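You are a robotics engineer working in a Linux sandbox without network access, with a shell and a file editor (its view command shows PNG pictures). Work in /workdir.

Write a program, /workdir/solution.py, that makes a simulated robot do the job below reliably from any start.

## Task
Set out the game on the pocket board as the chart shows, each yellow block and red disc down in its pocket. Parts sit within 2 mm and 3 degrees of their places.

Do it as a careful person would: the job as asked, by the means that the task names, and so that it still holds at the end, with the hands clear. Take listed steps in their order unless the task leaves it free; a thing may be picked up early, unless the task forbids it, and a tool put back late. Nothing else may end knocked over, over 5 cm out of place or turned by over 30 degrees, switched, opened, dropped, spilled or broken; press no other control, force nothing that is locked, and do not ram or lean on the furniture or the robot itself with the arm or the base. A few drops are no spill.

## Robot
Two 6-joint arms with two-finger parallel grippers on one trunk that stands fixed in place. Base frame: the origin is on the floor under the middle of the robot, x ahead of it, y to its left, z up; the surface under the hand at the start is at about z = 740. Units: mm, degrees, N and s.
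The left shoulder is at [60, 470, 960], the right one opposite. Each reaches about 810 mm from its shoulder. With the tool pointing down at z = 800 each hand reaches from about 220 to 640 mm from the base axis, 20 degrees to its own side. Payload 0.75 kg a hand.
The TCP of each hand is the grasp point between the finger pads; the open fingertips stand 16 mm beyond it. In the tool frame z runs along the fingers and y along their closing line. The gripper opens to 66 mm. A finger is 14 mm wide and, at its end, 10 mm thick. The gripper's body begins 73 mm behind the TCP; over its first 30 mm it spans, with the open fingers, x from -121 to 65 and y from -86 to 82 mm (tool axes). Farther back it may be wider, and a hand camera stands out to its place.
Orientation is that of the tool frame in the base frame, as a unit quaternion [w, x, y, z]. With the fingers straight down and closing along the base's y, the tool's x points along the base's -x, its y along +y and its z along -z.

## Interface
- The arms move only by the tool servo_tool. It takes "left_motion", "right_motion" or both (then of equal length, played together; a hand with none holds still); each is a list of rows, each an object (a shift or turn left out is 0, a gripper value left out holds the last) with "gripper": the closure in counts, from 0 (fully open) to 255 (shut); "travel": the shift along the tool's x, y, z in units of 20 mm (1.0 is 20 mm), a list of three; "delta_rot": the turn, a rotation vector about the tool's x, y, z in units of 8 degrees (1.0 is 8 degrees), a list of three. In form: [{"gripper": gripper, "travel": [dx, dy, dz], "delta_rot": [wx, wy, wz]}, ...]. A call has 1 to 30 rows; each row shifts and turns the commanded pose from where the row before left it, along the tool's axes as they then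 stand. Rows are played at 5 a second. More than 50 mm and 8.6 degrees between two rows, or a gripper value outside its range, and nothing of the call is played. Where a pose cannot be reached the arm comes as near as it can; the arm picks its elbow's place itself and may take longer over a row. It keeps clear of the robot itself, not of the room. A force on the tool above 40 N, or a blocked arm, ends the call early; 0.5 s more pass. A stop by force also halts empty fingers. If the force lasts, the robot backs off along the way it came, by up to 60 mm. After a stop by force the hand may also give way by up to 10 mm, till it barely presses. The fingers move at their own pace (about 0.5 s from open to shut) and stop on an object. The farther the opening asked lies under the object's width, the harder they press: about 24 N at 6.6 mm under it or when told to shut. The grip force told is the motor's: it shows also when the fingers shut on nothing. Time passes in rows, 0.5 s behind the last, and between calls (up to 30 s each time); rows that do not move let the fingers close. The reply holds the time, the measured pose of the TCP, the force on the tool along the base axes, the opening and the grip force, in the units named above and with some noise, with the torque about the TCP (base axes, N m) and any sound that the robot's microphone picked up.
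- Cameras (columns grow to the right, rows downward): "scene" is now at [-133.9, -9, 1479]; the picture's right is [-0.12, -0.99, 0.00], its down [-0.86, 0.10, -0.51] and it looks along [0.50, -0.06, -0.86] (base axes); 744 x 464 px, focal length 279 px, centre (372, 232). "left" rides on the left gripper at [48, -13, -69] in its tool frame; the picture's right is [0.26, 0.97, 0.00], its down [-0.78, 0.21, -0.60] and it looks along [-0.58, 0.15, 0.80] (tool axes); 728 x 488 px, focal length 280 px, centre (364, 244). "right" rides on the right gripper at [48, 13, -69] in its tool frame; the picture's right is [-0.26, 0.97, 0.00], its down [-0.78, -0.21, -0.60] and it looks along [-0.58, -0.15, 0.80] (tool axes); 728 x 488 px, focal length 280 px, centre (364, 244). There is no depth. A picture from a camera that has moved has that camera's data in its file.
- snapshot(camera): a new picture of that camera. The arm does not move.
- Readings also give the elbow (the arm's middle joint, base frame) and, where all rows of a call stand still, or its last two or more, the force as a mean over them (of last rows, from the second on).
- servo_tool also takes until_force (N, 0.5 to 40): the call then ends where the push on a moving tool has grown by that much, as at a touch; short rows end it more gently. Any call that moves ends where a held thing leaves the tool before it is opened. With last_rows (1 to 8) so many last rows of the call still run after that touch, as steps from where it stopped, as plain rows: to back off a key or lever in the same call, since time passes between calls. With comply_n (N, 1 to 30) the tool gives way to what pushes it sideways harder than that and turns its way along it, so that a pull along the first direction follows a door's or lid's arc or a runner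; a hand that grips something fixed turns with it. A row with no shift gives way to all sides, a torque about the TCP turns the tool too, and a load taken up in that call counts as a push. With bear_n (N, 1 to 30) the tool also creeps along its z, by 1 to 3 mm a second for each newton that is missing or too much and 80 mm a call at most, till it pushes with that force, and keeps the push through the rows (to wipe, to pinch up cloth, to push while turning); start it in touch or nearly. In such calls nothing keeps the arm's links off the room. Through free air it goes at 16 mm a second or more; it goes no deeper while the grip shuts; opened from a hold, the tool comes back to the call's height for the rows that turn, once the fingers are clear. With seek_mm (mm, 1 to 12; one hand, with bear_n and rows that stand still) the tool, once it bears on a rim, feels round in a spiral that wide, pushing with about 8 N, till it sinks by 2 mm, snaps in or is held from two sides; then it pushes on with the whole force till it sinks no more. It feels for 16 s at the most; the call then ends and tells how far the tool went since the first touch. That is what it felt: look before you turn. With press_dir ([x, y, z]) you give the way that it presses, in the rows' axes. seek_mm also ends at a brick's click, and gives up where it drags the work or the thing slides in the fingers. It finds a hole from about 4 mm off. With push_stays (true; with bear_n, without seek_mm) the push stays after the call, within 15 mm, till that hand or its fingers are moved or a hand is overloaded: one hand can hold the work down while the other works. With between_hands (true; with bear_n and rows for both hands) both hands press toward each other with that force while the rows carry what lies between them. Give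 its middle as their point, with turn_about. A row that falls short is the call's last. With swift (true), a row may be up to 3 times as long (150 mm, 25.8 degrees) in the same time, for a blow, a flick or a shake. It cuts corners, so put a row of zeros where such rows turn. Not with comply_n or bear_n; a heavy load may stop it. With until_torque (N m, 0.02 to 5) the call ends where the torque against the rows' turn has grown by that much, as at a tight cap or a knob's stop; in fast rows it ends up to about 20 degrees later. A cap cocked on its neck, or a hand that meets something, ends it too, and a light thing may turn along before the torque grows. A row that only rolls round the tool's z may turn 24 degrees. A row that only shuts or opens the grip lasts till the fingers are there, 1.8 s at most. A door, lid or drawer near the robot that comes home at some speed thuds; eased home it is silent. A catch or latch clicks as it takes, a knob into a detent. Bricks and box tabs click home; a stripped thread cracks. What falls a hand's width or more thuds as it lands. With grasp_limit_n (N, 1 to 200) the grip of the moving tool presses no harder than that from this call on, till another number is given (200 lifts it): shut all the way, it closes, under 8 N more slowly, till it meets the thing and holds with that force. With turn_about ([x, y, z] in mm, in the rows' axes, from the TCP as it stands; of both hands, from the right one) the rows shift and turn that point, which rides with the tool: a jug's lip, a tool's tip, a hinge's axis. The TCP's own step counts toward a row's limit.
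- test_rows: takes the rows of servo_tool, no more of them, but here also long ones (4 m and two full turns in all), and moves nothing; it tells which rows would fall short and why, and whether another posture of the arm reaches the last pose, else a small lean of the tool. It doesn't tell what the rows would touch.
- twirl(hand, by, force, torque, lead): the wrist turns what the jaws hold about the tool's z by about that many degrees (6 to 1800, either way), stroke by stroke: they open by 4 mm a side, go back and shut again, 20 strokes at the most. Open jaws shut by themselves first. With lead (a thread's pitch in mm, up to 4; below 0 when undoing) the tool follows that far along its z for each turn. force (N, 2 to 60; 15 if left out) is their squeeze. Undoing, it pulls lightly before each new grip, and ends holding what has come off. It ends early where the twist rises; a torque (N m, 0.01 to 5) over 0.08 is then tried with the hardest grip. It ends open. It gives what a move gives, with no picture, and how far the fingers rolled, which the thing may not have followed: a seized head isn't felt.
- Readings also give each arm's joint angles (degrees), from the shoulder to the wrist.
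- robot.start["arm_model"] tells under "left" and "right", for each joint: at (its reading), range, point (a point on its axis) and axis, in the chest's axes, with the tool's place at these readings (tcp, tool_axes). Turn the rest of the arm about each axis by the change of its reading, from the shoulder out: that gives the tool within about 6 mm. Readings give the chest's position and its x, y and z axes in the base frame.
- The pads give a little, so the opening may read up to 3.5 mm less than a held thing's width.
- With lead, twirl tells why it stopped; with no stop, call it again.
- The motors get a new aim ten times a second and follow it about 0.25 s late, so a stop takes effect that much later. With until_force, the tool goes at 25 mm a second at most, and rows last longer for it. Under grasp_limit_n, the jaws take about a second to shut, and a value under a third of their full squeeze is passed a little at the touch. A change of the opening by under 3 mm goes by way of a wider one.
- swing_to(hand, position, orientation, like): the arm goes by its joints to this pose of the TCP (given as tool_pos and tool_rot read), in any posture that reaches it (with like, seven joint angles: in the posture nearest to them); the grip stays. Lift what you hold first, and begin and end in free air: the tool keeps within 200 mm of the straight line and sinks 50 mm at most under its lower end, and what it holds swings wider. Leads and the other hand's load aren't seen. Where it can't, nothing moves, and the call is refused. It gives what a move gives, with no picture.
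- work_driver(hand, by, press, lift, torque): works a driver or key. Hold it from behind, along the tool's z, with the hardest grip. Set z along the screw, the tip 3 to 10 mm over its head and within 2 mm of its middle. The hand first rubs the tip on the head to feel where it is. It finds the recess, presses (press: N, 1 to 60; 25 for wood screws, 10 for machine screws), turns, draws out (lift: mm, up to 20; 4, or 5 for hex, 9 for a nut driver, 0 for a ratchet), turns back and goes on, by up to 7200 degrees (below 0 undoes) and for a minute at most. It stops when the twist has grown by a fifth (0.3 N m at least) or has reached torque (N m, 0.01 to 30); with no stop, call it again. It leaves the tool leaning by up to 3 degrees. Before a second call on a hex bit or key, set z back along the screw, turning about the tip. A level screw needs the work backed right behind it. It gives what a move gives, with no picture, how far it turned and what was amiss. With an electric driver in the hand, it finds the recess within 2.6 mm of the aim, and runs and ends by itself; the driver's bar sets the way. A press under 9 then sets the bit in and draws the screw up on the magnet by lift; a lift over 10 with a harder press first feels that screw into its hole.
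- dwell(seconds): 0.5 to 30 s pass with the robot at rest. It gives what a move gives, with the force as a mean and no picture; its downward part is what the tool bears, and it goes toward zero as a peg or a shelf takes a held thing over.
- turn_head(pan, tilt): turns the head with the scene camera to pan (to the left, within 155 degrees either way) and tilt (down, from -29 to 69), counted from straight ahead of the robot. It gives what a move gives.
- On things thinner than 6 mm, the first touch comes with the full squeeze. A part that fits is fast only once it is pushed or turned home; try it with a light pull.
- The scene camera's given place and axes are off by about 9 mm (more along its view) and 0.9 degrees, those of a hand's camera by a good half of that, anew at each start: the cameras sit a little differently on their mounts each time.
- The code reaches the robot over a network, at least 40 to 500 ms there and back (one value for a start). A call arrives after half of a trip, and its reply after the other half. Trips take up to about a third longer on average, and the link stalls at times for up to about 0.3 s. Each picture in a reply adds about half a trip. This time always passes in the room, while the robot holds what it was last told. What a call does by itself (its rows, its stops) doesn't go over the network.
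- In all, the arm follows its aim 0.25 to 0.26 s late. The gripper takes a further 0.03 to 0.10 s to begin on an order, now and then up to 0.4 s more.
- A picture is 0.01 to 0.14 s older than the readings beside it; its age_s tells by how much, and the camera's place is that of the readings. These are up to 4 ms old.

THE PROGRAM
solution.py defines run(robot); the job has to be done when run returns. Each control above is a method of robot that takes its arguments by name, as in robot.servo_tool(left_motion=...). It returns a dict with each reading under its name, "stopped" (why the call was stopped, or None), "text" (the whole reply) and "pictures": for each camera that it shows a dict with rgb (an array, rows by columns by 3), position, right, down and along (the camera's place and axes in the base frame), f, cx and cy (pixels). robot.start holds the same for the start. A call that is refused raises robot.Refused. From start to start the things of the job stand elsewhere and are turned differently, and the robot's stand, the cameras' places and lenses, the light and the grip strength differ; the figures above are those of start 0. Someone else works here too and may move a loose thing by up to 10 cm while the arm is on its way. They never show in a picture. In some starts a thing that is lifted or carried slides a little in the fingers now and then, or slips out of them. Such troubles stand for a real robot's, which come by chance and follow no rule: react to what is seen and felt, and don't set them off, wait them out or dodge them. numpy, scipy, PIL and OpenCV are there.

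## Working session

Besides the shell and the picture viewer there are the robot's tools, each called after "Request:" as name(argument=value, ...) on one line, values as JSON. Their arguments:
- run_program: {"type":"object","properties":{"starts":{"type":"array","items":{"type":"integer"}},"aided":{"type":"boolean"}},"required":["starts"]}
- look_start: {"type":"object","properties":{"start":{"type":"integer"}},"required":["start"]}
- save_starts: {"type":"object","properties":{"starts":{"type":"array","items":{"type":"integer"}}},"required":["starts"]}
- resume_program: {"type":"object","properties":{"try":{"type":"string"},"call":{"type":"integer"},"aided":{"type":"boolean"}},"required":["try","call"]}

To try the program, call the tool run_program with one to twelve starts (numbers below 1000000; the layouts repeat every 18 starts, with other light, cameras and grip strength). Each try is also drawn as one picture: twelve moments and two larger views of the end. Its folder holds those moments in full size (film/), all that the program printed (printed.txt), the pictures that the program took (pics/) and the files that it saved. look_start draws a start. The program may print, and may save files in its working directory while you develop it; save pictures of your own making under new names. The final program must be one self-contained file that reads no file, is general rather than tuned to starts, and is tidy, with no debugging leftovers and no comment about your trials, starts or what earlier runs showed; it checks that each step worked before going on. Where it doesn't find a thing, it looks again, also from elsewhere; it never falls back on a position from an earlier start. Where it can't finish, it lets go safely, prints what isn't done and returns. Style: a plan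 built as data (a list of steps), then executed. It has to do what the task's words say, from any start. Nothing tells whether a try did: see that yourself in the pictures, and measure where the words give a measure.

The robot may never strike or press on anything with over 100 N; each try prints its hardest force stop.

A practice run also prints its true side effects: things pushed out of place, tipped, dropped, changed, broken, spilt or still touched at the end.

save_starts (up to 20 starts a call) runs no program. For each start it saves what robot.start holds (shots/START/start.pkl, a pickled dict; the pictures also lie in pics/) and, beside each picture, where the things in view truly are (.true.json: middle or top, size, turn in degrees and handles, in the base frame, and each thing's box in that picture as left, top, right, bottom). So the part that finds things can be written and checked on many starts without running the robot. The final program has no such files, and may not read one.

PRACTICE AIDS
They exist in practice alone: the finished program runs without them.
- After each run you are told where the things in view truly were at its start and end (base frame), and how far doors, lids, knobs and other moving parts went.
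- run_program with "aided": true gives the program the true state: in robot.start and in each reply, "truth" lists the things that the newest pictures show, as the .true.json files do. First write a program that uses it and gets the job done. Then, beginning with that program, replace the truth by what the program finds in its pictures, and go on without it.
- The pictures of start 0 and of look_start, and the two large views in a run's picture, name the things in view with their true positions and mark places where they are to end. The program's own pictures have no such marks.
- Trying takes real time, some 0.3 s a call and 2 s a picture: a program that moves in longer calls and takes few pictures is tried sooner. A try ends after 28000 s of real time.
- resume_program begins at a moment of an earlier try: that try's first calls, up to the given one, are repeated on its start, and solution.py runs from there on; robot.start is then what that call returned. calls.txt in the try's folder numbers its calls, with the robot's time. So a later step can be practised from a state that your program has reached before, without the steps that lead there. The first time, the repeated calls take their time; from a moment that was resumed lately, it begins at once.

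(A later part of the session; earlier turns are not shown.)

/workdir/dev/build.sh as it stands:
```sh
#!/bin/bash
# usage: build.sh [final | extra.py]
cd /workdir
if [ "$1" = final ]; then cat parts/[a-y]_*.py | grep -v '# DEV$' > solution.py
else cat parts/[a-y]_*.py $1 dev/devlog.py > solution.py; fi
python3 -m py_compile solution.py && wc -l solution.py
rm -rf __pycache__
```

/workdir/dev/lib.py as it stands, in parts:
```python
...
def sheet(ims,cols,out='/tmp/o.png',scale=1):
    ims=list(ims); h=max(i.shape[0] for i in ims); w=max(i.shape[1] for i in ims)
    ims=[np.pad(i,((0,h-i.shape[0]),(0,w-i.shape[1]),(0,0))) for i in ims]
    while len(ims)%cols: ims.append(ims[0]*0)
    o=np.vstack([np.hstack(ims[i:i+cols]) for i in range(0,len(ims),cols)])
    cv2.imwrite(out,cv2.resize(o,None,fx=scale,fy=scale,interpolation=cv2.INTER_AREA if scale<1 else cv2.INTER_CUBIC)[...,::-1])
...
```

View /tmp/chart.png

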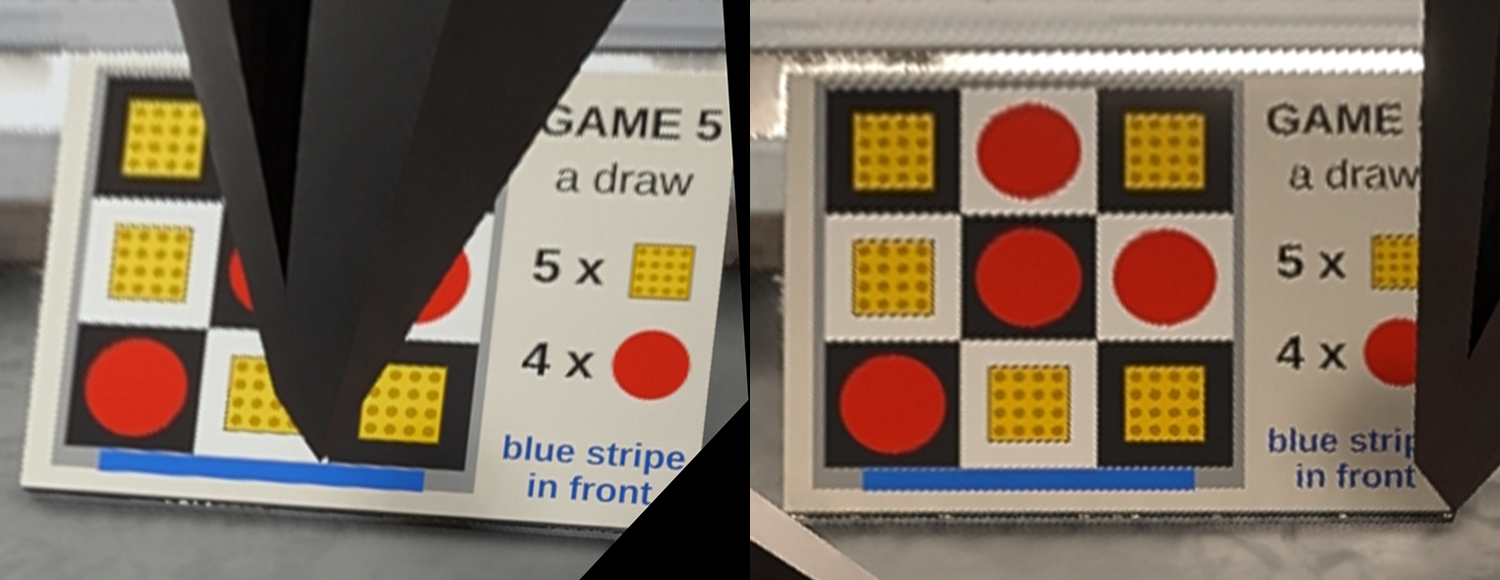

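Request:
run_program(starts=[1009,1012,1013,1014,1023,1024,1010,1011,1015,1016,1017,1018])

```text
start 1009: the program ran to its end; ended at 972 s after 409 calls; force stops 0; side effects: none; picture: runs/026_start1009/film.png
truly, at the start (base frame, mm): glued block middle [483.0, -42.0, 759.0], turned -29.0 degrees; thick disc middle [307.0, -272.0, 746.0], turned 86.0 degrees; glued block middle [480.0, -167.0, 759.0], turned -15.0 degrees; glued block middle [523.0, -331.0, 759.0], turned -176.0 degrees; thick disc middle [409.0, -279.0, 746.0], turned 102.0 degrees; thick disc middle [394.0, 205.0, 746.0], turned 156.0 degrees; thick disc middle [279.0, 174.0, 746.0], turned 45.0 degrees; glued block middle [456.0, 43.0, 759.0], turned -66.0 degrees; glued block middle [392.0, 87.0, 759.0], turned -100.0 degrees; yellow plug middle [381.0, 335.0, 746.0], turned -90.0 degrees; yellow lead middle [271.0, 365.0, 743.0]; yellow plug middle [381.0, 395.0, 746.0], turned -90.0 degrees; game chart middle [645.0, -141.0, 786.0], turned -92.0 degrees
truly, at the end (base frame, mm): glued block middle [265.0, -100.0, 763.0], turned 90.0 degrees; thick disc middle [327.0, -163.0, 755.0], turned 101.0 degrees; glued block middle [389.0, -162.0, 763.0], turned 0.0 degrees; glued block middle [264.0, -162.0, 763.0], turned 90.0 degrees; thick disc middle [388.0, -101.0, 755.0], turned 117.0 degrees; thick disc middle [327.0, -99.0, 755.0], turned 113.0 degrees; thick disc middle [265.0, -37.0, 755.0], turned 31.0 degrees; glued block middle [389.0, -38.0, 763.0], turned -90.0 degrees; glued block middle [326.0, -37.0, 763.0], turned 180.0 degrees; yellow lead middle [271.0, 365.0, 743.0]; yellow plug middle [381.0, 395.0, 746.0], turned -90.0 degrees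; yellow plug middle [381.0, 335.0, 746.0], turned -90.0 degrees
The game is set out.

start 1012: the program ran to its end; ended at 1241 s after 470 calls; force stops 0; side effects: none; picture: runs/026_start1012/film.png
truly, at the start (base frame, mm): glued block middle [582.0, -83.0, 759.0], turned 83.0 degrees; thick disc middle [602.0, -339.0, 746.0], turned -125.0 degrees; glued block middle [474.0, -334.0, 759.0], turned 35.0 degrees; glued block middle [473.0, 201.0, 759.0], turned 78.0 degrees; thick disc middle [424.0, -229.0, 746.0], turned -174.0 degrees; thick disc middle [523.0, -247.0, 746.0], turned 16.0 degrees; thick disc middle [346.0, 121.0, 746.0], turned 153.0 degrees; glued block middle [686.0, 76.0, 759.0], turned 37.0 degrees; glued block middle [578.0, 25.0, 759.0], turned 36.0 degrees
truly, at the end (base frame, mm): glued block middle [489.0, -162.0, 763.0], turned 180.0 degrees; thick disc middle [489.0, -100.0, 755.0], turned -95.0 degrees; glued block middle [364.0, -162.0, 763.0], turned 90.0 degrees; glued block middle [427.0, -38.0, 763.0], turned 0.0 degrees; thick disc middle [427.0, -161.0, 755.0], turned -174.0 degrees; thick disc middle [427.0, -100.0, 755.0], turned 63.0 degrees; thick disc middle [364.0, -38.0, 755.0], turned 138.0 degrees; glued block middle [489.0, -38.0, 763.0], turned 0.0 degrees; glued block middle [365.0, -100.0, 763.0], turned 0.0 degrees; yellow lead middle [371.0, 366.0, 743.0]; yellow plug middle [481.0, 395.0, 746.0], turned -90.0 degrees; yellow plug middle [481.0, 335.0, 746.0], turned -90.0 degrees
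Looking again: a yellow block is not where it was.
The game is set out.

start 1013: the program ran to its end; ended at 902 s after 380 calls; force stops 0; side effects: none; picture: runs/026_start1013/film.png
truly, at the start (base frame, mm): glued block middle [283.0, -198.0, 759.0], turned 34.0 degrees; thick disc middle [510.0, -248.0, 746.0], turned 17.0 degrees; glued block middle [525.0, -5.0, 759.0], turned 108.0 degrees; glued block middle [433.0, 135.0, 759.0], turned 30.0 degrees; thick disc middle [268.0, -269.0, 746.0], turned -173.0 degrees; thick disc middle [583.0, 180.0, 746.0], turned -80.0 degrees; thick disc middle [331.0, 124.0, 746.0], turned 31.0 degrees; glued block middle [517.0, 76.0, 759.0], turned -102.0 degrees; glued block middle [326.0, 238.0, 759.0], turned -150.0 degrees; yellow plug middle [431.0, 385.0, 746.0], turned -90.0 degrees; yellow lead middle [321.0, 415.0, 743.0]; yellow plug middle [431.0, 445.0, 746.0], turned -90.0 degrees; game chart middle [703.0, -54.0, 786.0], turned -90.0 degrees
truly, at the end (base frame, mm): glued block middle [314.0, -112.0, 763.0], turned 90.0 degrees; thick disc middle [439.0, -50.0, 755.0], turned 32.0 degrees; glued block middle [439.0, -112.0, 763.0], turned 90.0 degrees; glued block middle [376.0, 13.0, 763.0], turned 0.0 degrees; thick disc middle [377.0, -112.0, 755.0], turned -158.0 degrees; thick disc middle [378.0, -50.0, 755.0], turned -110.0 degrees; thick disc middle [315.0, 12.0, 755.0], turned 17.0 degrees; glued block middle [439.0, 12.0, 763.0], turned -179.0 degrees; glued block middle [315.0, -50.0, 763.0], turned -180.0 degrees; yellow lead middle [321.0, 415.0, 743.0]; yellow plug middle [431.0, 385.0, 746.0], turned -90.0 degrees; yellow plug middle [431.0, 445.0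, 746.0], turned -90.0 degrees
The game is set out.

start 1014: the program ran to its end; ended at 1032 s after 456 calls; force stops 0; side effects: none; picture: runs/026_start1014/film.png
truly, at the start (base frame, mm): glued block middle [327.0, -206.0, 759.0], turned -131.0 degrees; thick disc middle [458.0, -188.0, 746.0], turned -171.0 degrees; glued block middle [586.0, -98.0, 759.0], turned 13.0 degrees; glued block middle [555.0, 320.0, 759.0], turned 22.0 degrees; thick disc middle [558.0, -10.0, 746.0], turned -135.0 degrees; thick disc middle [452.0, 261.0, 746.0], turned -177.0 degrees; thick disc middle [379.0, 143.0, 746.0], turned 38.0 degrees; glued block middle [498.0, 158.0, 759.0], turned 40.0 degrees; glued block middle [610.0, 208.0, 759.0], turned 170.0 degrees; yellow lead middle [371.0, 466.0, 743.0]; yellow plug middle [481.0, 435.0, 746.0], turned -90.0 degrees
truly, at the end (base frame, mm): glued block middle [364.0, -62.0, 763.0], turned -90.0 degrees; thick disc middle [427.0, -62.0, 755.0], turned -156.0 degrees; glued block middle [489.0, -62.0, 763.0], turned 0.0 degrees; glued block middle [365.0, 0.0, 763.0], turned 0.0 degrees; thick disc middle [489.0, 0.0, 755.0], turned -137.0 degrees; thick disc middle [427.0, -1.0, 755.0], turned 153.0 degrees; thick disc middle [364.0, 63.0, 755.0], turned 23.0 degrees; glued block middle [427.0, 62.0, 763.0], turned 0.0 degrees; glued block middle [489.0, 62.0, 763.0], turned -180.0 degrees; yellow lead middle [371.0, 466.0, 743.0]; yellow plug middle [481.0, 435.0, 746.0], turned -90.0 degrees; yellow plug middle [481.0, 495.0, 746.0], turned -90.0 degrees
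Looking again: the fingers did not close well on a red disc.
The game is set out.

start 1023: the program ran to its end; ended at 1107 s after 446 calls; force stops 0; side effects: none; picture: runs/026_start1023/film.png
truly, at the start (base frame, mm): glued block middle [469.0, -188.0, 759.0], turned -72.0 degrees; thick disc middle [326.0, -166.0, 746.0], turned -143.0 degrees; glued block middle [492.0, -93.0, 759.0], turned 71.0 degrees; glued block middle [529.0, 38.0, 759.0], turned -152.0 degrees; thick disc middle [367.0, -81.0, 746.0], turned -95.0 degrees; thick disc middle [455.0, 247.0, 746.0], turned 142.0 degrees; thick disc middle [575.0, 240.0, 746.0], turned 90.0 degrees; glued block middle [534.0, -174.0, 759.0], turned -45.0 degrees; glued block middle [306.0, 308.0, 759.0], turned -41.0 degrees; game chart middle [697.0, 21.0, 786.0], turned -90.0 degrees
truly, at the end (base frame, mm): glued block middle [315.0, -12.0, 763.0], turned -90.0 degrees; thick disc middle [377.0, 50.0, 755.0], turned 82.0 degrees; glued block middle [439.0, -12.0, 763.0], turned 91.0 degrees; glued block middle [439.0, 113.0, 763.0], turned -180.0 degrees; thick disc middle [377.0, -12.0, 755.0], turned -95.0 degrees; thick disc middle [315.0, 113.0, 755.0], turned 113.0 degrees; thick disc middle [440.0, 50.0, 755.0], turned 60.0 degrees; glued block middle [316.0, 49.0, 763.0], turned 0.0 degrees; glued block middle [377.0, 112.0, 763.0], turned -1.0 degrees; yellow lead middle [321.0, 515.0, 743.0]; yellow plug middle [431.0, 485.0, 746.0], turned -90.0 degrees; yellow plug middle [431.0, 545.0, 746.0], turned -90.0 degrees
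Looking again: a yellow block is not where it was.
The game is set out.

start 1024: the program ran to its end; ended at 958 s after 414 calls; force stops 0; side effects: none; picture: runs/026_start1024/film.png
truly, at the start (base frame, mm): glued block middle [454.0, -338.0, 759.0], turned -34.0 degrees; thick disc middle [520.0, -257.0, 746.0], turned -18.0 degrees; glued block middle [585.0, -38.0, 759.0], turned 138.0 degrees; glued block middle [521.0, -330.0, 759.0], turned -52.0 degrees; thick disc middle [373.0, -284.0, 746.0], turned -37.0 degrees; thick disc middle [551.0, 197.0, 746.0], turned -124.0 degrees; thick disc middle [324.0, 131.0, 746.0], turned 6.0 degrees; glued block middle [571.0, 55.0, 759.0], turned 74.0 degrees; glued block middle [413.0, 133.0, 759.0], turned 51.0 degrees; yellow plug middle [481.0, 335.0, 746.0], turned -90.0 degrees; yellow lead middle [371.0, 365.0, 743.0]
truly, at the end (base frame, mm): glued block middle [365.0, -162.0, 763.0], turned 0.0 degrees; thick disc middle [489.0, -101.0, 755.0], turned -3.0 degrees; glued block middle [488.0, -38.0, 763.0], turned -180.0 degrees; glued block middle [489.0, -162.0, 763.0], turned 0.0 degrees; thick disc middle [428.0, -162.0, 755.0], turned -22.0 degrees; thick disc middle [365.0, -39.0, 755.0], turned -154.0 degrees; thick disc middle [427.0, -100.0, 755.0], turned 65.0 degrees; glued block middle [365.0, -101.0, 763.0], turned 0.0 degrees; glued block middle [427.0, -39.0, 763.0], turned 0.0 degrees; yellow lead middle [371.0, 365.0, 743.0]; yellow plug middle [481.0, 395.0, 746.0], turned -90.0 degrees; yellow plug middle [481.0, 335.0, 746.0], turned -90.0 degrees
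The game is set out.

start 1010: the program ran to its end; ended at 1002 s after 417 calls; force stops 0; side effects: none; picture: runs/026_start1010/film.png
truly, at the start (base frame, mm): glued block middle [490.0, -256.0, 759.0], turned -117.0 degrees; thick disc middle [408.0, -234.0, 746.0], turned -124.0 degrees; glued block middle [497.0, -189.0, 759.0], turned -109.0 degrees; glued block middle [372.0, 212.0, 759.0], turned -101.0 degrees; thick disc middle [585.0, -284.0, 746.0], turned -14.0 degrees; thick disc middle [389.0, 32.0, 746.0], turned 119.0 degrees; thick disc middle [467.0, -16.0, 746.0], turned -1.0 degrees; glued block middle [470.0, 52.0, 759.0], turned -126.0 degrees; glued block middle [464.0, -101.0, 759.0], turned 170.0 degrees; yellow plug middle [381.0, 395.0, 746.0], turned -90.0 degrees; yellow lead middle [271.0, 365.0, 743.0]; yellow plug middle [381.0, 335.0, 746.0], turned -90.0 degrees
truly, at the end (base frame, mm): glued block middle [265.0, -161.0, 763.0], turned 90.0 degrees; thick disc middle [327.0, -163.0, 755.0], turned -109.0 degrees; glued block middle [389.0, -162.0, 763.0], turned -90.0 degrees; glued block middle [327.0, -38.0, 763.0], turned -180.0 degrees; thick disc middle [327.0, -101.0, 755.0], turned 31.0 degrees; thick disc middle [265.0, -39.0, 755.0], turned 74.0 degrees; thick disc middle [388.0, -100.0, 755.0], turned -1.0 degrees; glued block middle [389.0, -38.0, 763.0], turned -180.0 degrees; glued block middle [265.0, -100.0, 763.0], turned 180.0 degrees; yellow lead middle [271.0, 365.0, 743.0]; yellow plug middle [381.0, 395.0, 746.0], turned -90.0 degrees; yellow plug middle [381.0, 335.0, 746.0], turned -90.0 degrees
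The game is set out.

start 1011: the program ran to its end; ended at 1077 s after 462 calls; force stops 0; side effects: none; picture: runs/026_start1011/film.png
truly, at the start (base frame, mm): glued block middle [355.0, -398.0, 759.0], turned -33.0 degrees; thick disc middle [446.0, -328.0, 746.0], turned -126.0 degrees; glued block middle [366.0, -301.0, 759.0], turned 81.0 degrees; glued block middle [542.0, -371.0, 759.0], turned -175.0 degrees; thick disc middle [270.0, -320.0, 746.0], turned -170.0 degrees; thick disc middle [539.0, 71.0, 746.0], turned -126.0 degrees; thick disc middle [296.0, 140.0, 746.0], turned 79.0 degrees; glued block middle [287.0, 53.0, 759.0], turned -171.0 degrees; glued block middle [402.0, 7.0, 759.0], turned 50.0 degrees; yellow plug middle [381.0, 285.0, 746.0], turned -90.0 degrees; yellow lead middle [271.0, 315.0, 743.0]; game chart middle [638.0, -152.0, 786.0], turned -92.0 degrees; yellow plug middle [381.0, 345.0, 746.0], turned -90.0 degrees
truly, at the end (base frame, mm): glued block middle [265.0, -212.0, 763.0], turned -180.0 degrees; thick disc middle [389.0, -150.0, 755.0], turned -95.0 degrees; glued block middle [265.0, -150.0, 763.0], turned -90.0 degrees; glued block middle [388.0, -212.0, 763.0], turned -180.0 degrees; thick disc middle [327.0, -212.0, 755.0], turned -155.0 degrees; thick disc middle [265.0, -87.0, 755.0], turned 144.0 degrees; thick disc middle [327.0, -151.0, 755.0], turned 124.0 degrees; glued block middle [327.0, -88.0, 763.0], turned -180.0 degrees; glued block middle [389.0, -88.0, 763.0], turned 90.0 degrees; yellow plug middle [381.0, 345.0, 746.0], turned -90.0 degrees; yellow lead middle [271.0, 315.0, 743.0]; yellow plug middle [381.0, 285.0, 746.0], turned -90.0 degrees
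Looking again: a yellow block is not where it was.
The game is set out.

start 1015: the program ran to its end; ended at 1252 s after 548 calls; force stops 0; side effects: none; picture: runs/026_start1015/film.png
truly, at the start (base frame, mm): glued block middle [413.0, -250.0, 759.0], turned -2.0 degrees; thick disc middle [626.0, -257.0, 746.0], turned 12.0 degrees; glued block middle [535.0, -88.0, 759.0], turned 154.0 degrees; glued block middle [524.0, 16.0, 759.0], turned 172.0 degrees; thick disc middle [298.0, -251.0, 746.0], turned 119.0 degrees; thick disc middle [523.0, 154.0, 746.0], turned 49.0 degrees; thick disc middle [337.0, 129.0, 746.0], turned -173.0 degrees; glued block middle [376.0, 197.0, 759.0], turned -54.0 degrees; glued block middle [427.0, 134.0, 759.0], turned 46.0 degrees; yellow plug middle [431.0, 385.0, 746.0], turned -90.0 degrees; yellow lead middle [321.0, 415.0, 743.0]; yellow plug middle [431.0, 445.0, 746.0], turned -90.0 degrees; game chart middle [694.0, -9.0, 786.0], turned -92.0 degrees
truly, at the end (base frame, mm): glued block middle [314.0, -112.0, 763.0], turned 0.0 degrees; thick disc middle [439.0, -51.0, 755.0], turned 43.0 degrees; glued block middle [438.0, -112.0, 763.0], turned 180.0 degrees; glued block middle [439.0, 13.0, 763.0], turned 180.0 degrees; thick disc middle [378.0, -112.0, 755.0], turned 134.0 degrees; thick disc middle [377.0, -50.0, 755.0], turned 19.0 degrees; thick disc middle [315.0, 13.0, 755.0], turned 173.0 degrees; glued block middle [314.0, -50.0, 763.0], turned -90.0 degrees; glued block middle [377.0, 12.0, 763.0], turned 0.0 degrees; yellow lead middle [321.0, 415.0, 743.0]; yellow plug middle [431.0, 385.0, 746.0], turned -90.0 degrees; yellow plug middle [431.0, 445.0, 746.0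], turned -90.0 degrees
The game is set out.

start 1016: the program ran to its end; ended at 1081 s after 452 calls; force stops 0; side effects: none; picture: runs/026_start1016/film.png
truly, at the start (base frame, mm): glued block middle [528.0, -147.0, 759.0], turned 62.0 degrees; thick disc middle [424.0, -274.0, 746.0], turned -95.0 degrees; glued block middle [518.0, -29.0, 759.0], turned -151.0 degrees; glued block middle [469.0, -205.0, 759.0], turned 79.0 degrees; thick disc middle [263.0, -231.0, 746.0], turned 63.0 degrees; thick disc middle [601.0, 89.0, 746.0], turned -42.0 degrees; thick disc middle [399.0, 125.0, 746.0], turned 163.0 degrees; glued block middle [532.0, 57.0, 759.0], turned 85.0 degrees; glued block middle [465.0, 214.0, 759.0], turned 137.0 degrees; yellow plug middle [431.0, 385.0, 746.0], turned -90.0 degrees; yellow lead middle [321.0, 415.0, 743.0]; yellow plug middle [431.0, 445.0, 746.0], turned -90.0 degrees
truly, at the end (base frame, mm): glued block middle [439.0, -113.0, 763.0], turned 90.0 degrees; thick disc middle [377.0, -113.0, 755.0], turned -81.0 degrees; glued block middle [315.0, -50.0, 763.0], turned 180.0 degrees; glued block middle [314.0, -112.0, 763.0], turned 90.0 degrees; thick disc middle [376.0, -50.0, 755.0], turned 18.0 degrees; thick disc middle [439.0, -50.0, 755.0], turned -72.0 degrees; thick disc middle [315.0, 12.0, 755.0], turned 149.0 degrees; glued block middle [439.0, 13.0, 763.0], turned 0.0 degrees; glued block middle [377.0, 12.0, 763.0], turned 90.0 degrees; yellow lead middle [321.0, 415.0, 743.0]; yellow plug middle [431.0, 385.0, 746.0], turned -90.0 degrees; yellow plug middle [431.0, 445.0, 746.0], turned -90.0 degrees
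The game is set out.

start 1017: the program ran to its end; ended at 1184 s after 478 calls; force stops 0; side effects: none; picture: runs/026_start1017/film.png
truly, at the start (base frame, mm): glued block middle [482.0, -179.0, 759.0], turned 38.0 degrees; thick disc middle [361.0, -254.0, 746.0], turned 0.0 degrees; glued block middle [540.0, -275.0, 759.0], turned -27.0 degrees; glued block middle [473.0, 117.0, 759.0], turned -67.0 degrees; thick disc middle [263.0, -367.0, 746.0], turned 56.0 degrees; thick disc middle [444.0, 46.0, 746.0], turned -33.0 degrees; thick disc middle [264.0, 74.0, 746.0], turned -147.0 degrees; glued block middle [424.0, -298.0, 759.0], turned 68.0 degrees; glued block middle [465.0, -93.0, 759.0], turned 80.0 degrees; game chart middle [652.0, -53.0, 786.0], turned -93.0 degrees; yellow plug middle [381.0, 335.0, 746.0], turned -90.0 degrees; yellow lead middle [271.0, 365.0, 743.0]
truly, at the end (base frame, mm): glued block middle [265.0, -101.0, 763.0], turned 90.0 degrees; thick disc middle [389.0, -100.0, 755.0], turned 15.0 degrees; glued block middle [389.0, -163.0, 763.0], turned 0.0 degrees; glued block middle [327.0, -37.0, 763.0], turned -90.0 degrees; thick disc middle [327.0, -161.0, 755.0], turned 86.0 degrees; thick disc middle [265.0, -38.0, 755.0], turned -108.0 degrees; thick disc middle [327.0, -100.0, 755.0], turned -42.0 degrees; glued block middle [265.0, -162.0, 763.0], turned -90.0 degrees; glued block middle [389.0, -38.0, 763.0], turned -180.0 degrees; yellow lead middle [271.0, 365.0, 743.0]; yellow plug middle [381.0, 395.0, 746.0], turned -90.0 degrees; yellow plug middle [381.0, 335.0, 746.0], turned -90.0 degrees
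Looking again: a yellow block has slipped from the fingers.
Looking again: the left arm was stopped: stopped in row 1 (left hand): the held thing left the tool; the commanded pose is now the measured one.
The game is set out.

start 1018: the program ran to its end; ended at 1239 s after 470 calls; force stops 0; side effects: none; picture: runs/026_start1018/film.png
truly, at the start (base frame, mm): glued block middle [518.0, 109.0, 759.0], turned 151.0 degrees; thick disc middle [442.0, -246.0, 746.0], turned 66.0 degrees; glued block middle [520.0, -241.0, 759.0], turned 42.0 degrees; glued block middle [458.0, 186.0, 759.0], turned -2.0 degrees; thick disc middle [277.0, -234.0, 746.0], turned -130.0 degrees; thick disc middle [509.0, -51.0, 746.0], turned -149.0 degrees; thick disc middle [280.0, 129.0, 746.0], turned 158.0 degrees; glued block middle [604.0, 154.0, 759.0], turned 82.0 degrees; glued block middle [381.0, 137.0, 759.0], turned 82.0 degrees; yellow plug middle [431.0, 385.0, 746.0], turned -90.0 degrees; yellow lead middle [321.0, 415.0, 743.0]; yellow plug middle [431.0, 445.0, 746.0], turned -90.0 degrees
truly, at the end (base frame, mm): glued block middle [439.0, 13.0, 763.0], turned 90.0 degrees; thick disc middle [377.0, -112.0, 755.0], turned 81.0 degrees; glued block middle [439.0, -112.0, 763.0], turned 90.0 degrees; glued block middle [376.0, 12.0, 763.0], turned -90.0 degrees; thick disc middle [377.0, -50.0, 755.0], turned -145.0 degrees; thick disc middle [438.0, -50.0, 755.0], turned -134.0 degrees; thick disc middle [315.0, 12.0, 755.0], turned 158.0 degrees; glued block middle [314.0, -113.0, 763.0], turned 0.0 degrees; glued block middle [315.0, -50.0, 763.0], turned -90.0 degrees; yellow lead middle [321.0, 415.0, 743.0]; yellow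 plug middle [431.0, 385.0, 746.0], turned -90.0 degrees; yellow plug middle [431.0, 445.0, 746.0], turned -90.0 degrees
The game is set out.
```

```bash
cd /workdir/runs; ls 026_start1017 | head; cp /workdir/solution.py /workdir/dev/old/final_026.py; cat 026_start1017/printed.txt | cut -c1-200; grep -v 'servo_tool$' 026_start1017/calls.txt | grep -v 'snapshot$'; ls 026_start1017/pics | grep scene.png | tr '\n' ' '; echo; ls 026_start1014/pics | grep scene.png | tr '\n' ' '; grep -v 'servo_tool$' 026_start1014/calls.txt | grep -v 'snapshot$'
```

```text
calls.txt
film
film.png
pics
printed.txt
solution.py
Looking again: a yellow block has slipped from the fingers.
Looking again: the left arm was stopped: stopped in row 1 (left hand): the held thing left the tool; the commanded pose is now the measured one.
The game is set out.
3 3.6 s swing_to
6 7.3 s swing_to
9 14.8 s turn_head
324 788.9 s swing_to
430 1035.7 s swing_to
477 1178.2 s swing_to
000_scene.png 012_scene.png 013_scene.png 373_scene.png 485_scene.png 
000_scene.png 012_scene.png 013_scene.png 130_scene.png 458_scene.png 3 3.3 s swing_to
6 6.5 s swing_to
9 13.5 s turn_head
100 254.5 s swing_to
407 898.1 s swing_to
454 1022.7 s swing_to
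```

View /workdir/runs/026_start1017/film.png

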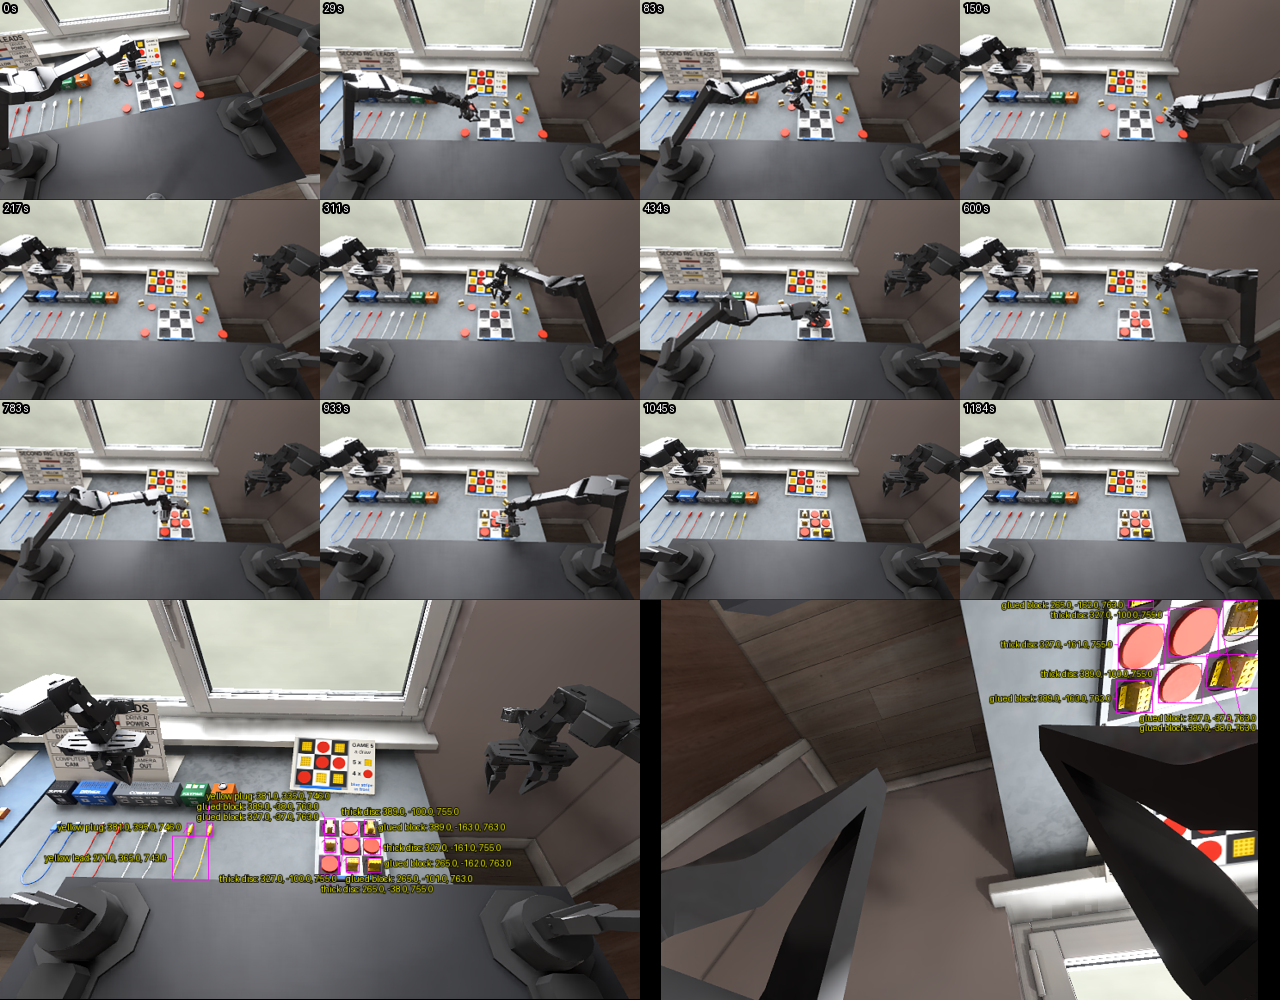

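```bash
cd /workdir/runs; ls 026_start1017/pics | grep png | awk -F_ '$1>335 && $1<385' | tr '\n' ' '; echo; sed -n 305,330p 026_start1017/calls.txt | tr '\n' ';'; echo; ls 026_start1014/pics | grep png | awk -F_ '$1>105 && $1<160' | tr '\n' ' '; sed -n 88,104p 026_start1014/calls.txt | tr '\n' ';'
cat > /workdir/dev/a5.py <<'E'
from lib import *
import sys
def before(run,n,k,after=1):
    F=sorted(glob.glob(f'/workdir/runs/{run}/pics/*.png'),key=lambda f:int(os.path.basename(f).split('_')[0]))
    i=[j for j,f in enumerate(F) if os.path.basename(f).startswith(n)][0]
    return F[i-k:i+1+after]
F=before('026_start1017','373_scene',1,0)+before('026_start1014','130_scene',1,0)
ims=[]
for f in F:
    im=cv2.imread(f)[...,::-1]; print(f)
    if 'scene' in f: im=cv2.resize(im[150:360,340:660],None,fx=2.3,fy=2.3,interpolation=cv2.INTER_CUBIC)
    ims.append(im)
sheet(ims,2,out='/tmp/p.png')
E
cd /workdir/dev; python3 a5.py
```

```text
337_left.png 349_left.png 367_left.png 373_scene.png 375_right.png 377_right.png 379_right.png 381_right.png 383_right.png 
305 751.6 s servo_tool;306 753.6 s servo_tool;307 756.1 s servo_tool;308 758.1 s servo_tool;309 761.0 s servo_tool;310 763.0 s servo_tool;311 765.2 s servo_tool;312 767.7 s servo_tool;313 769.7 s servo_tool;314 772.5 s servo_tool;315 773.8 s servo_tool;316 775.9 s servo_tool;317 778.0 s servo_tool;318 780.6 s servo_tool;319 782.5 s servo_tool;320 782.8 s snapshot;321 784.6 s servo_tool;322 786.0 s servo_tool;323 787.9 s servo_tool;324 788.9 s swing_to;325 793.7 s servo_tool;326 794.0 s snapshot;327 798.6 s servo_tool;328 798.8 s snapshot;329 804.6 s servo_tool;330 804.9 s snapshot;
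106_left.png 111_right.png 130_scene.png 133_right.png 135_right.png 141_left.png 151_left.png 88 234.2 s servo_tool;89 236.3 s servo_tool;90 238.1 s servo_tool;91 240.1 s servo_tool;92 241.3 s servo_tool;93 242.5 s servo_tool;94 243.9 s servo_tool;95 245.2 s servo_tool;96 246.9 s servo_tool;97 249.6 s servo_tool;98 250.8 s servo_tool;99 253.6 s servo_tool;100 254.5 s swing_to;101 255.7 s servo_tool;102 260.6 s servo_tool;103 260.8 s snapshot;104 262.4 s servo_tool;/workdir/runs/026_start1017/pics/367_left.png
/workdir/runs/026_start1017/pics/373_scene.png
/workdir/runs/026_start1014/pics/111_right.png
/workdir/runs/026_start1014/pics/130_scene.png
```

View /tmp/p.png

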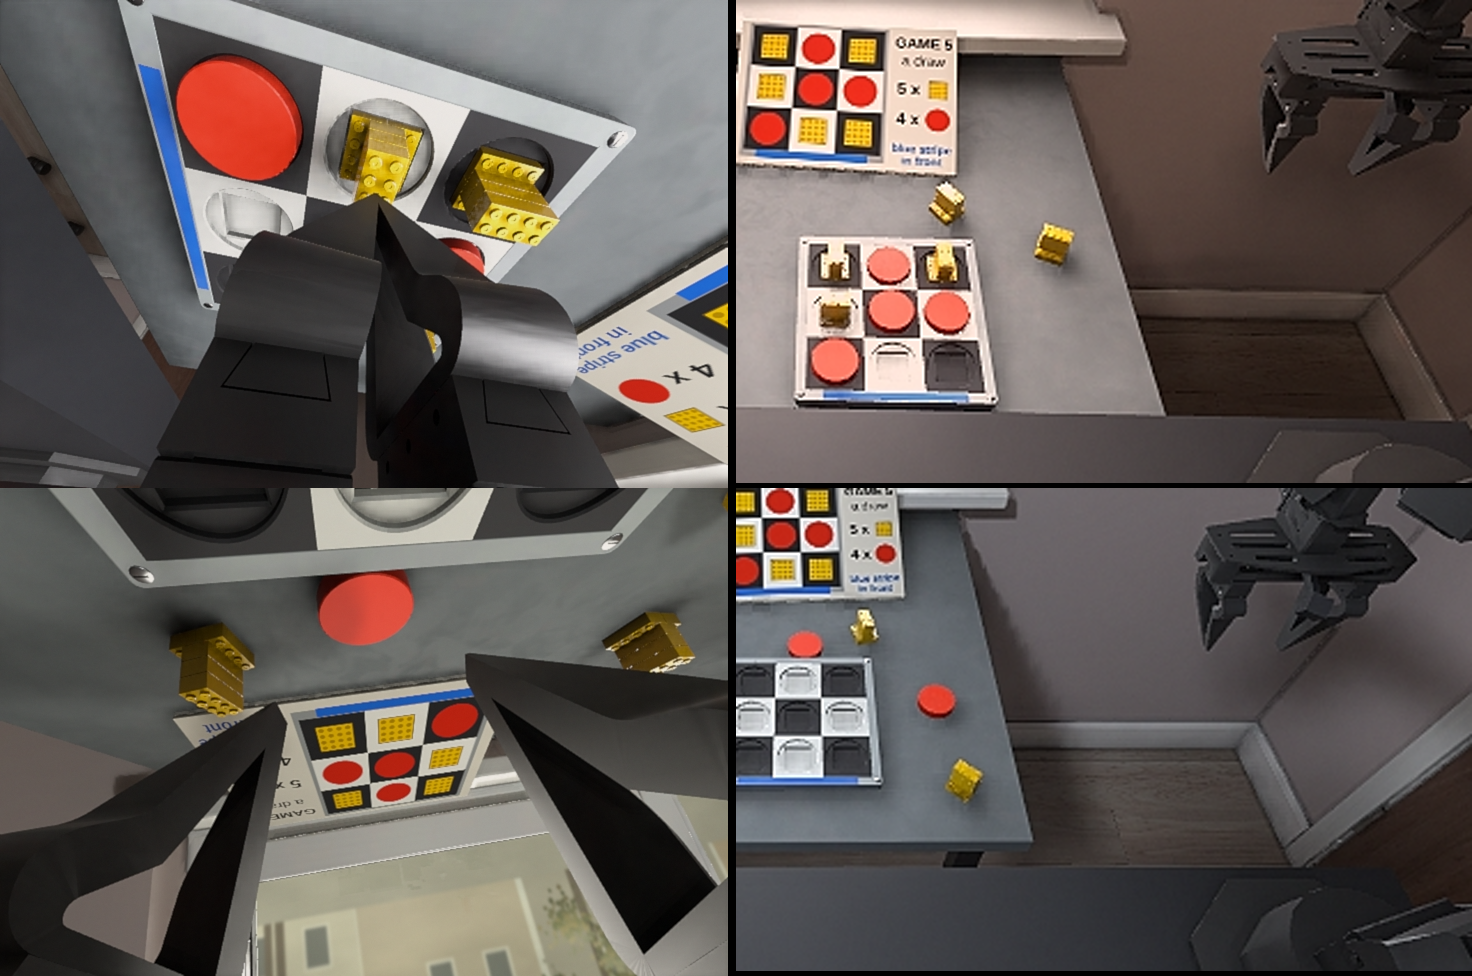

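```bash
cd /workdir; dev/build.sh
```

```text
1696 solution.py
```

Request:
run_program(starts=[1014,1015], aided=true)

```text
start 1014: the program ran to its end; ended at 1080 s after 479 calls; force stops 0; side effects: none; picture: runs/027_start1014/film.png
truly, at the start (base frame, mm): glued block middle [327.0, -206.0, 759.0], turned -131.0 degrees; thick disc middle [458.0, -188.0, 746.0], turned -171.0 degrees; glued block middle [586.0, -98.0, 759.0], turned 13.0 degrees; glued block middle [555.0, 320.0, 759.0], turned 22.0 degrees; thick disc middle [558.0, -10.0, 746.0], turned -135.0 degrees; thick disc middle [452.0, 261.0, 746.0], turned -177.0 degrees; thick disc middle [379.0, 143.0, 746.0], turned 38.0 degrees; glued block middle [498.0, 158.0, 759.0], turned 40.0 degrees; glued block middle [610.0, 208.0, 759.0], turned 170.0 degrees; yellow lead middle [371.0, 466.0, 743.0]; yellow plug middle [481.0, 435.0, 746.0], turned -90.0 degrees
truly, at the end (base frame, mm): glued block middle [365.0, -62.0, 763.0], turned -90.0 degrees; thick disc middle [427.0, -61.0, 755.0], turned -170.0 degrees; glued block middle [489.0, -62.0, 763.0], turned 0.0 degrees; glued block middle [365.0, 1.0, 763.0], turned 0.0 degrees; thick disc middle [489.0, 0.0, 755.0], turned -120.0 degrees; thick disc middle [426.0, 0.0, 755.0], turned 152.0 degrees; thick disc middle [364.0, 63.0, 755.0], turned 23.0 degrees; glued block middle [427.0, 63.0, 763.0], turned 0.0 degrees; glued block middle [488.0, 62.0, 763.0], turned -180.0 degrees; yellow lead middle [371.0, 466.0, 743.0]; yellow plug middle [481.0, 435.0, 746.0], turned -90.0 degrees; yellow plug middle [481.0, 495.0, 746.0], turned -90.0 degrees
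The game is set out.

start 1015: the program ran to its end; ended at 1019 s after 430 calls; force stops 0; side effects: none; picture: runs/027_start1015/film.png
truly, at the start (base frame, mm): glued block middle [413.0, -250.0, 759.0], turned -2.0 degrees; thick disc middle [626.0, -257.0, 746.0], turned 12.0 degrees; glued block middle [535.0, -88.0, 759.0], turned 154.0 degrees; glued block middle [524.0, 16.0, 759.0], turned 172.0 degrees; thick disc middle [298.0, -251.0, 746.0], turned 119.0 degrees; thick disc middle [523.0, 154.0, 746.0], turned 49.0 degrees; thick disc middle [337.0, 129.0, 746.0], turned -173.0 degrees; glued block middle [376.0, 197.0, 759.0], turned -54.0 degrees; glued block middle [427.0, 134.0, 759.0], turned 46.0 degrees; yellow plug middle [431.0, 385.0, 746.0], turned -90.0 degrees; yellow lead middle [321.0, 415.0, 743.0]; yellow plug middle [431.0, 445.0, 746.0], turned -90.0 degrees; game chart middle [694.0, -9.0, 786.0], turned -92.0 degrees
truly, at the end (base frame, mm): glued block middle [315.0, -112.0, 763.0], turned 0.0 degrees; thick disc middle [439.0, -50.0, 755.0], turned 42.0 degrees; glued block middle [439.0, -112.0, 763.0], turned 180.0 degrees; glued block middle [439.0, 12.0, 763.0], turned -180.0 degrees; thick disc middle [377.0, -113.0, 755.0], turned 135.0 degrees; thick disc middle [377.0, -51.0, 755.0], turned 20.0 degrees; thick disc middle [315.0, 13.0, 755.0], turned 172.0 degrees; glued block middle [315.0, -50.0, 763.0], turned -90.0 degrees; glued block middle [378.0, 13.0, 763.0], turned 0.0 degrees; yellow lead middle [321.0, 415.0, 743.0]; yellow plug middle [431.0, 385.0, 746.0], turned -90.0 degrees; yellow plug middle [431.0, 445.0, 746.0], turned -90.0 degrees
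The game is set out.
```

```bash
cd /workdir; cp dev/old/final_026.py solution.py; cd dev; python3 sm.py 027; grep -m1 -A14 '^-- .* pick' ../runs/027_start1014/notes.txt | cut -c1-160
```

```text
== 027_start1014 gates [1, 2, 2, 2, 12, 1, 2, 2, 4] touches 3 merit min 1.50 confirm min 0.80 col min 0.82
   confirm 240 0.91 0.80 [ 0.2   0.05  0.09 -0.26  0.04  0.  ]  @89 pick right red[130.63  -9.9 ] [62.  0.]
== 027_start1015 gates [1, 1, 3, 1, 2, 1, 1, 1, 8] touches 2 merit min 1.48 confirm min 0.96 col min 0.73
   locate yellow [62.55 62.84  5.42] tilt 1.0 yaw -0.2 n 2 col 0.81 share 0.66 match 0.98 handicap 0.08  @258 check left yellow[61.91 62.28]
-- 89 pick right red[130.63  -9.9 ] [62.  0.]
hold 1 6 lean 35 cost 15.2
board 92 92 [ 0.49 -0.18 -0.19 -0.03  0.02 -0.01]
confirm 240 0.91 0.80 [ 0.2   0.05  0.09 -0.26  0.04  0.  ]
reach 34 [ 0.29  0.41 -2.17] [0.9 1.  0.8]
reach 16 [0.79 1.76 1.47] [-2.8 -3.4  0.8]
reach 0.5 [1.47 3.74 3.62] [0.  0.3 0.5]
reach [-0.05  2.56 -1.44] [-2.8 -2.9  1.5]
width 47.8
-- 102 insert right [62.  0.]
carry cost 3.3 margin 18
board 186 186 [ 0.02 -0.03 -0.35 -0.03 -0.16  0.02]
in hand 0.91 0.90 0.99 [ 0.55 -0.18  0.03 -0.97  0.16  0.23]
gate 0 [ 0.94 -0.1   7.1 ] [-0.9 -0.2  1. ] [0. 0.]
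lower [ 0.63 -0.41  0.57] [-0.2 -0.9  0.9]
```

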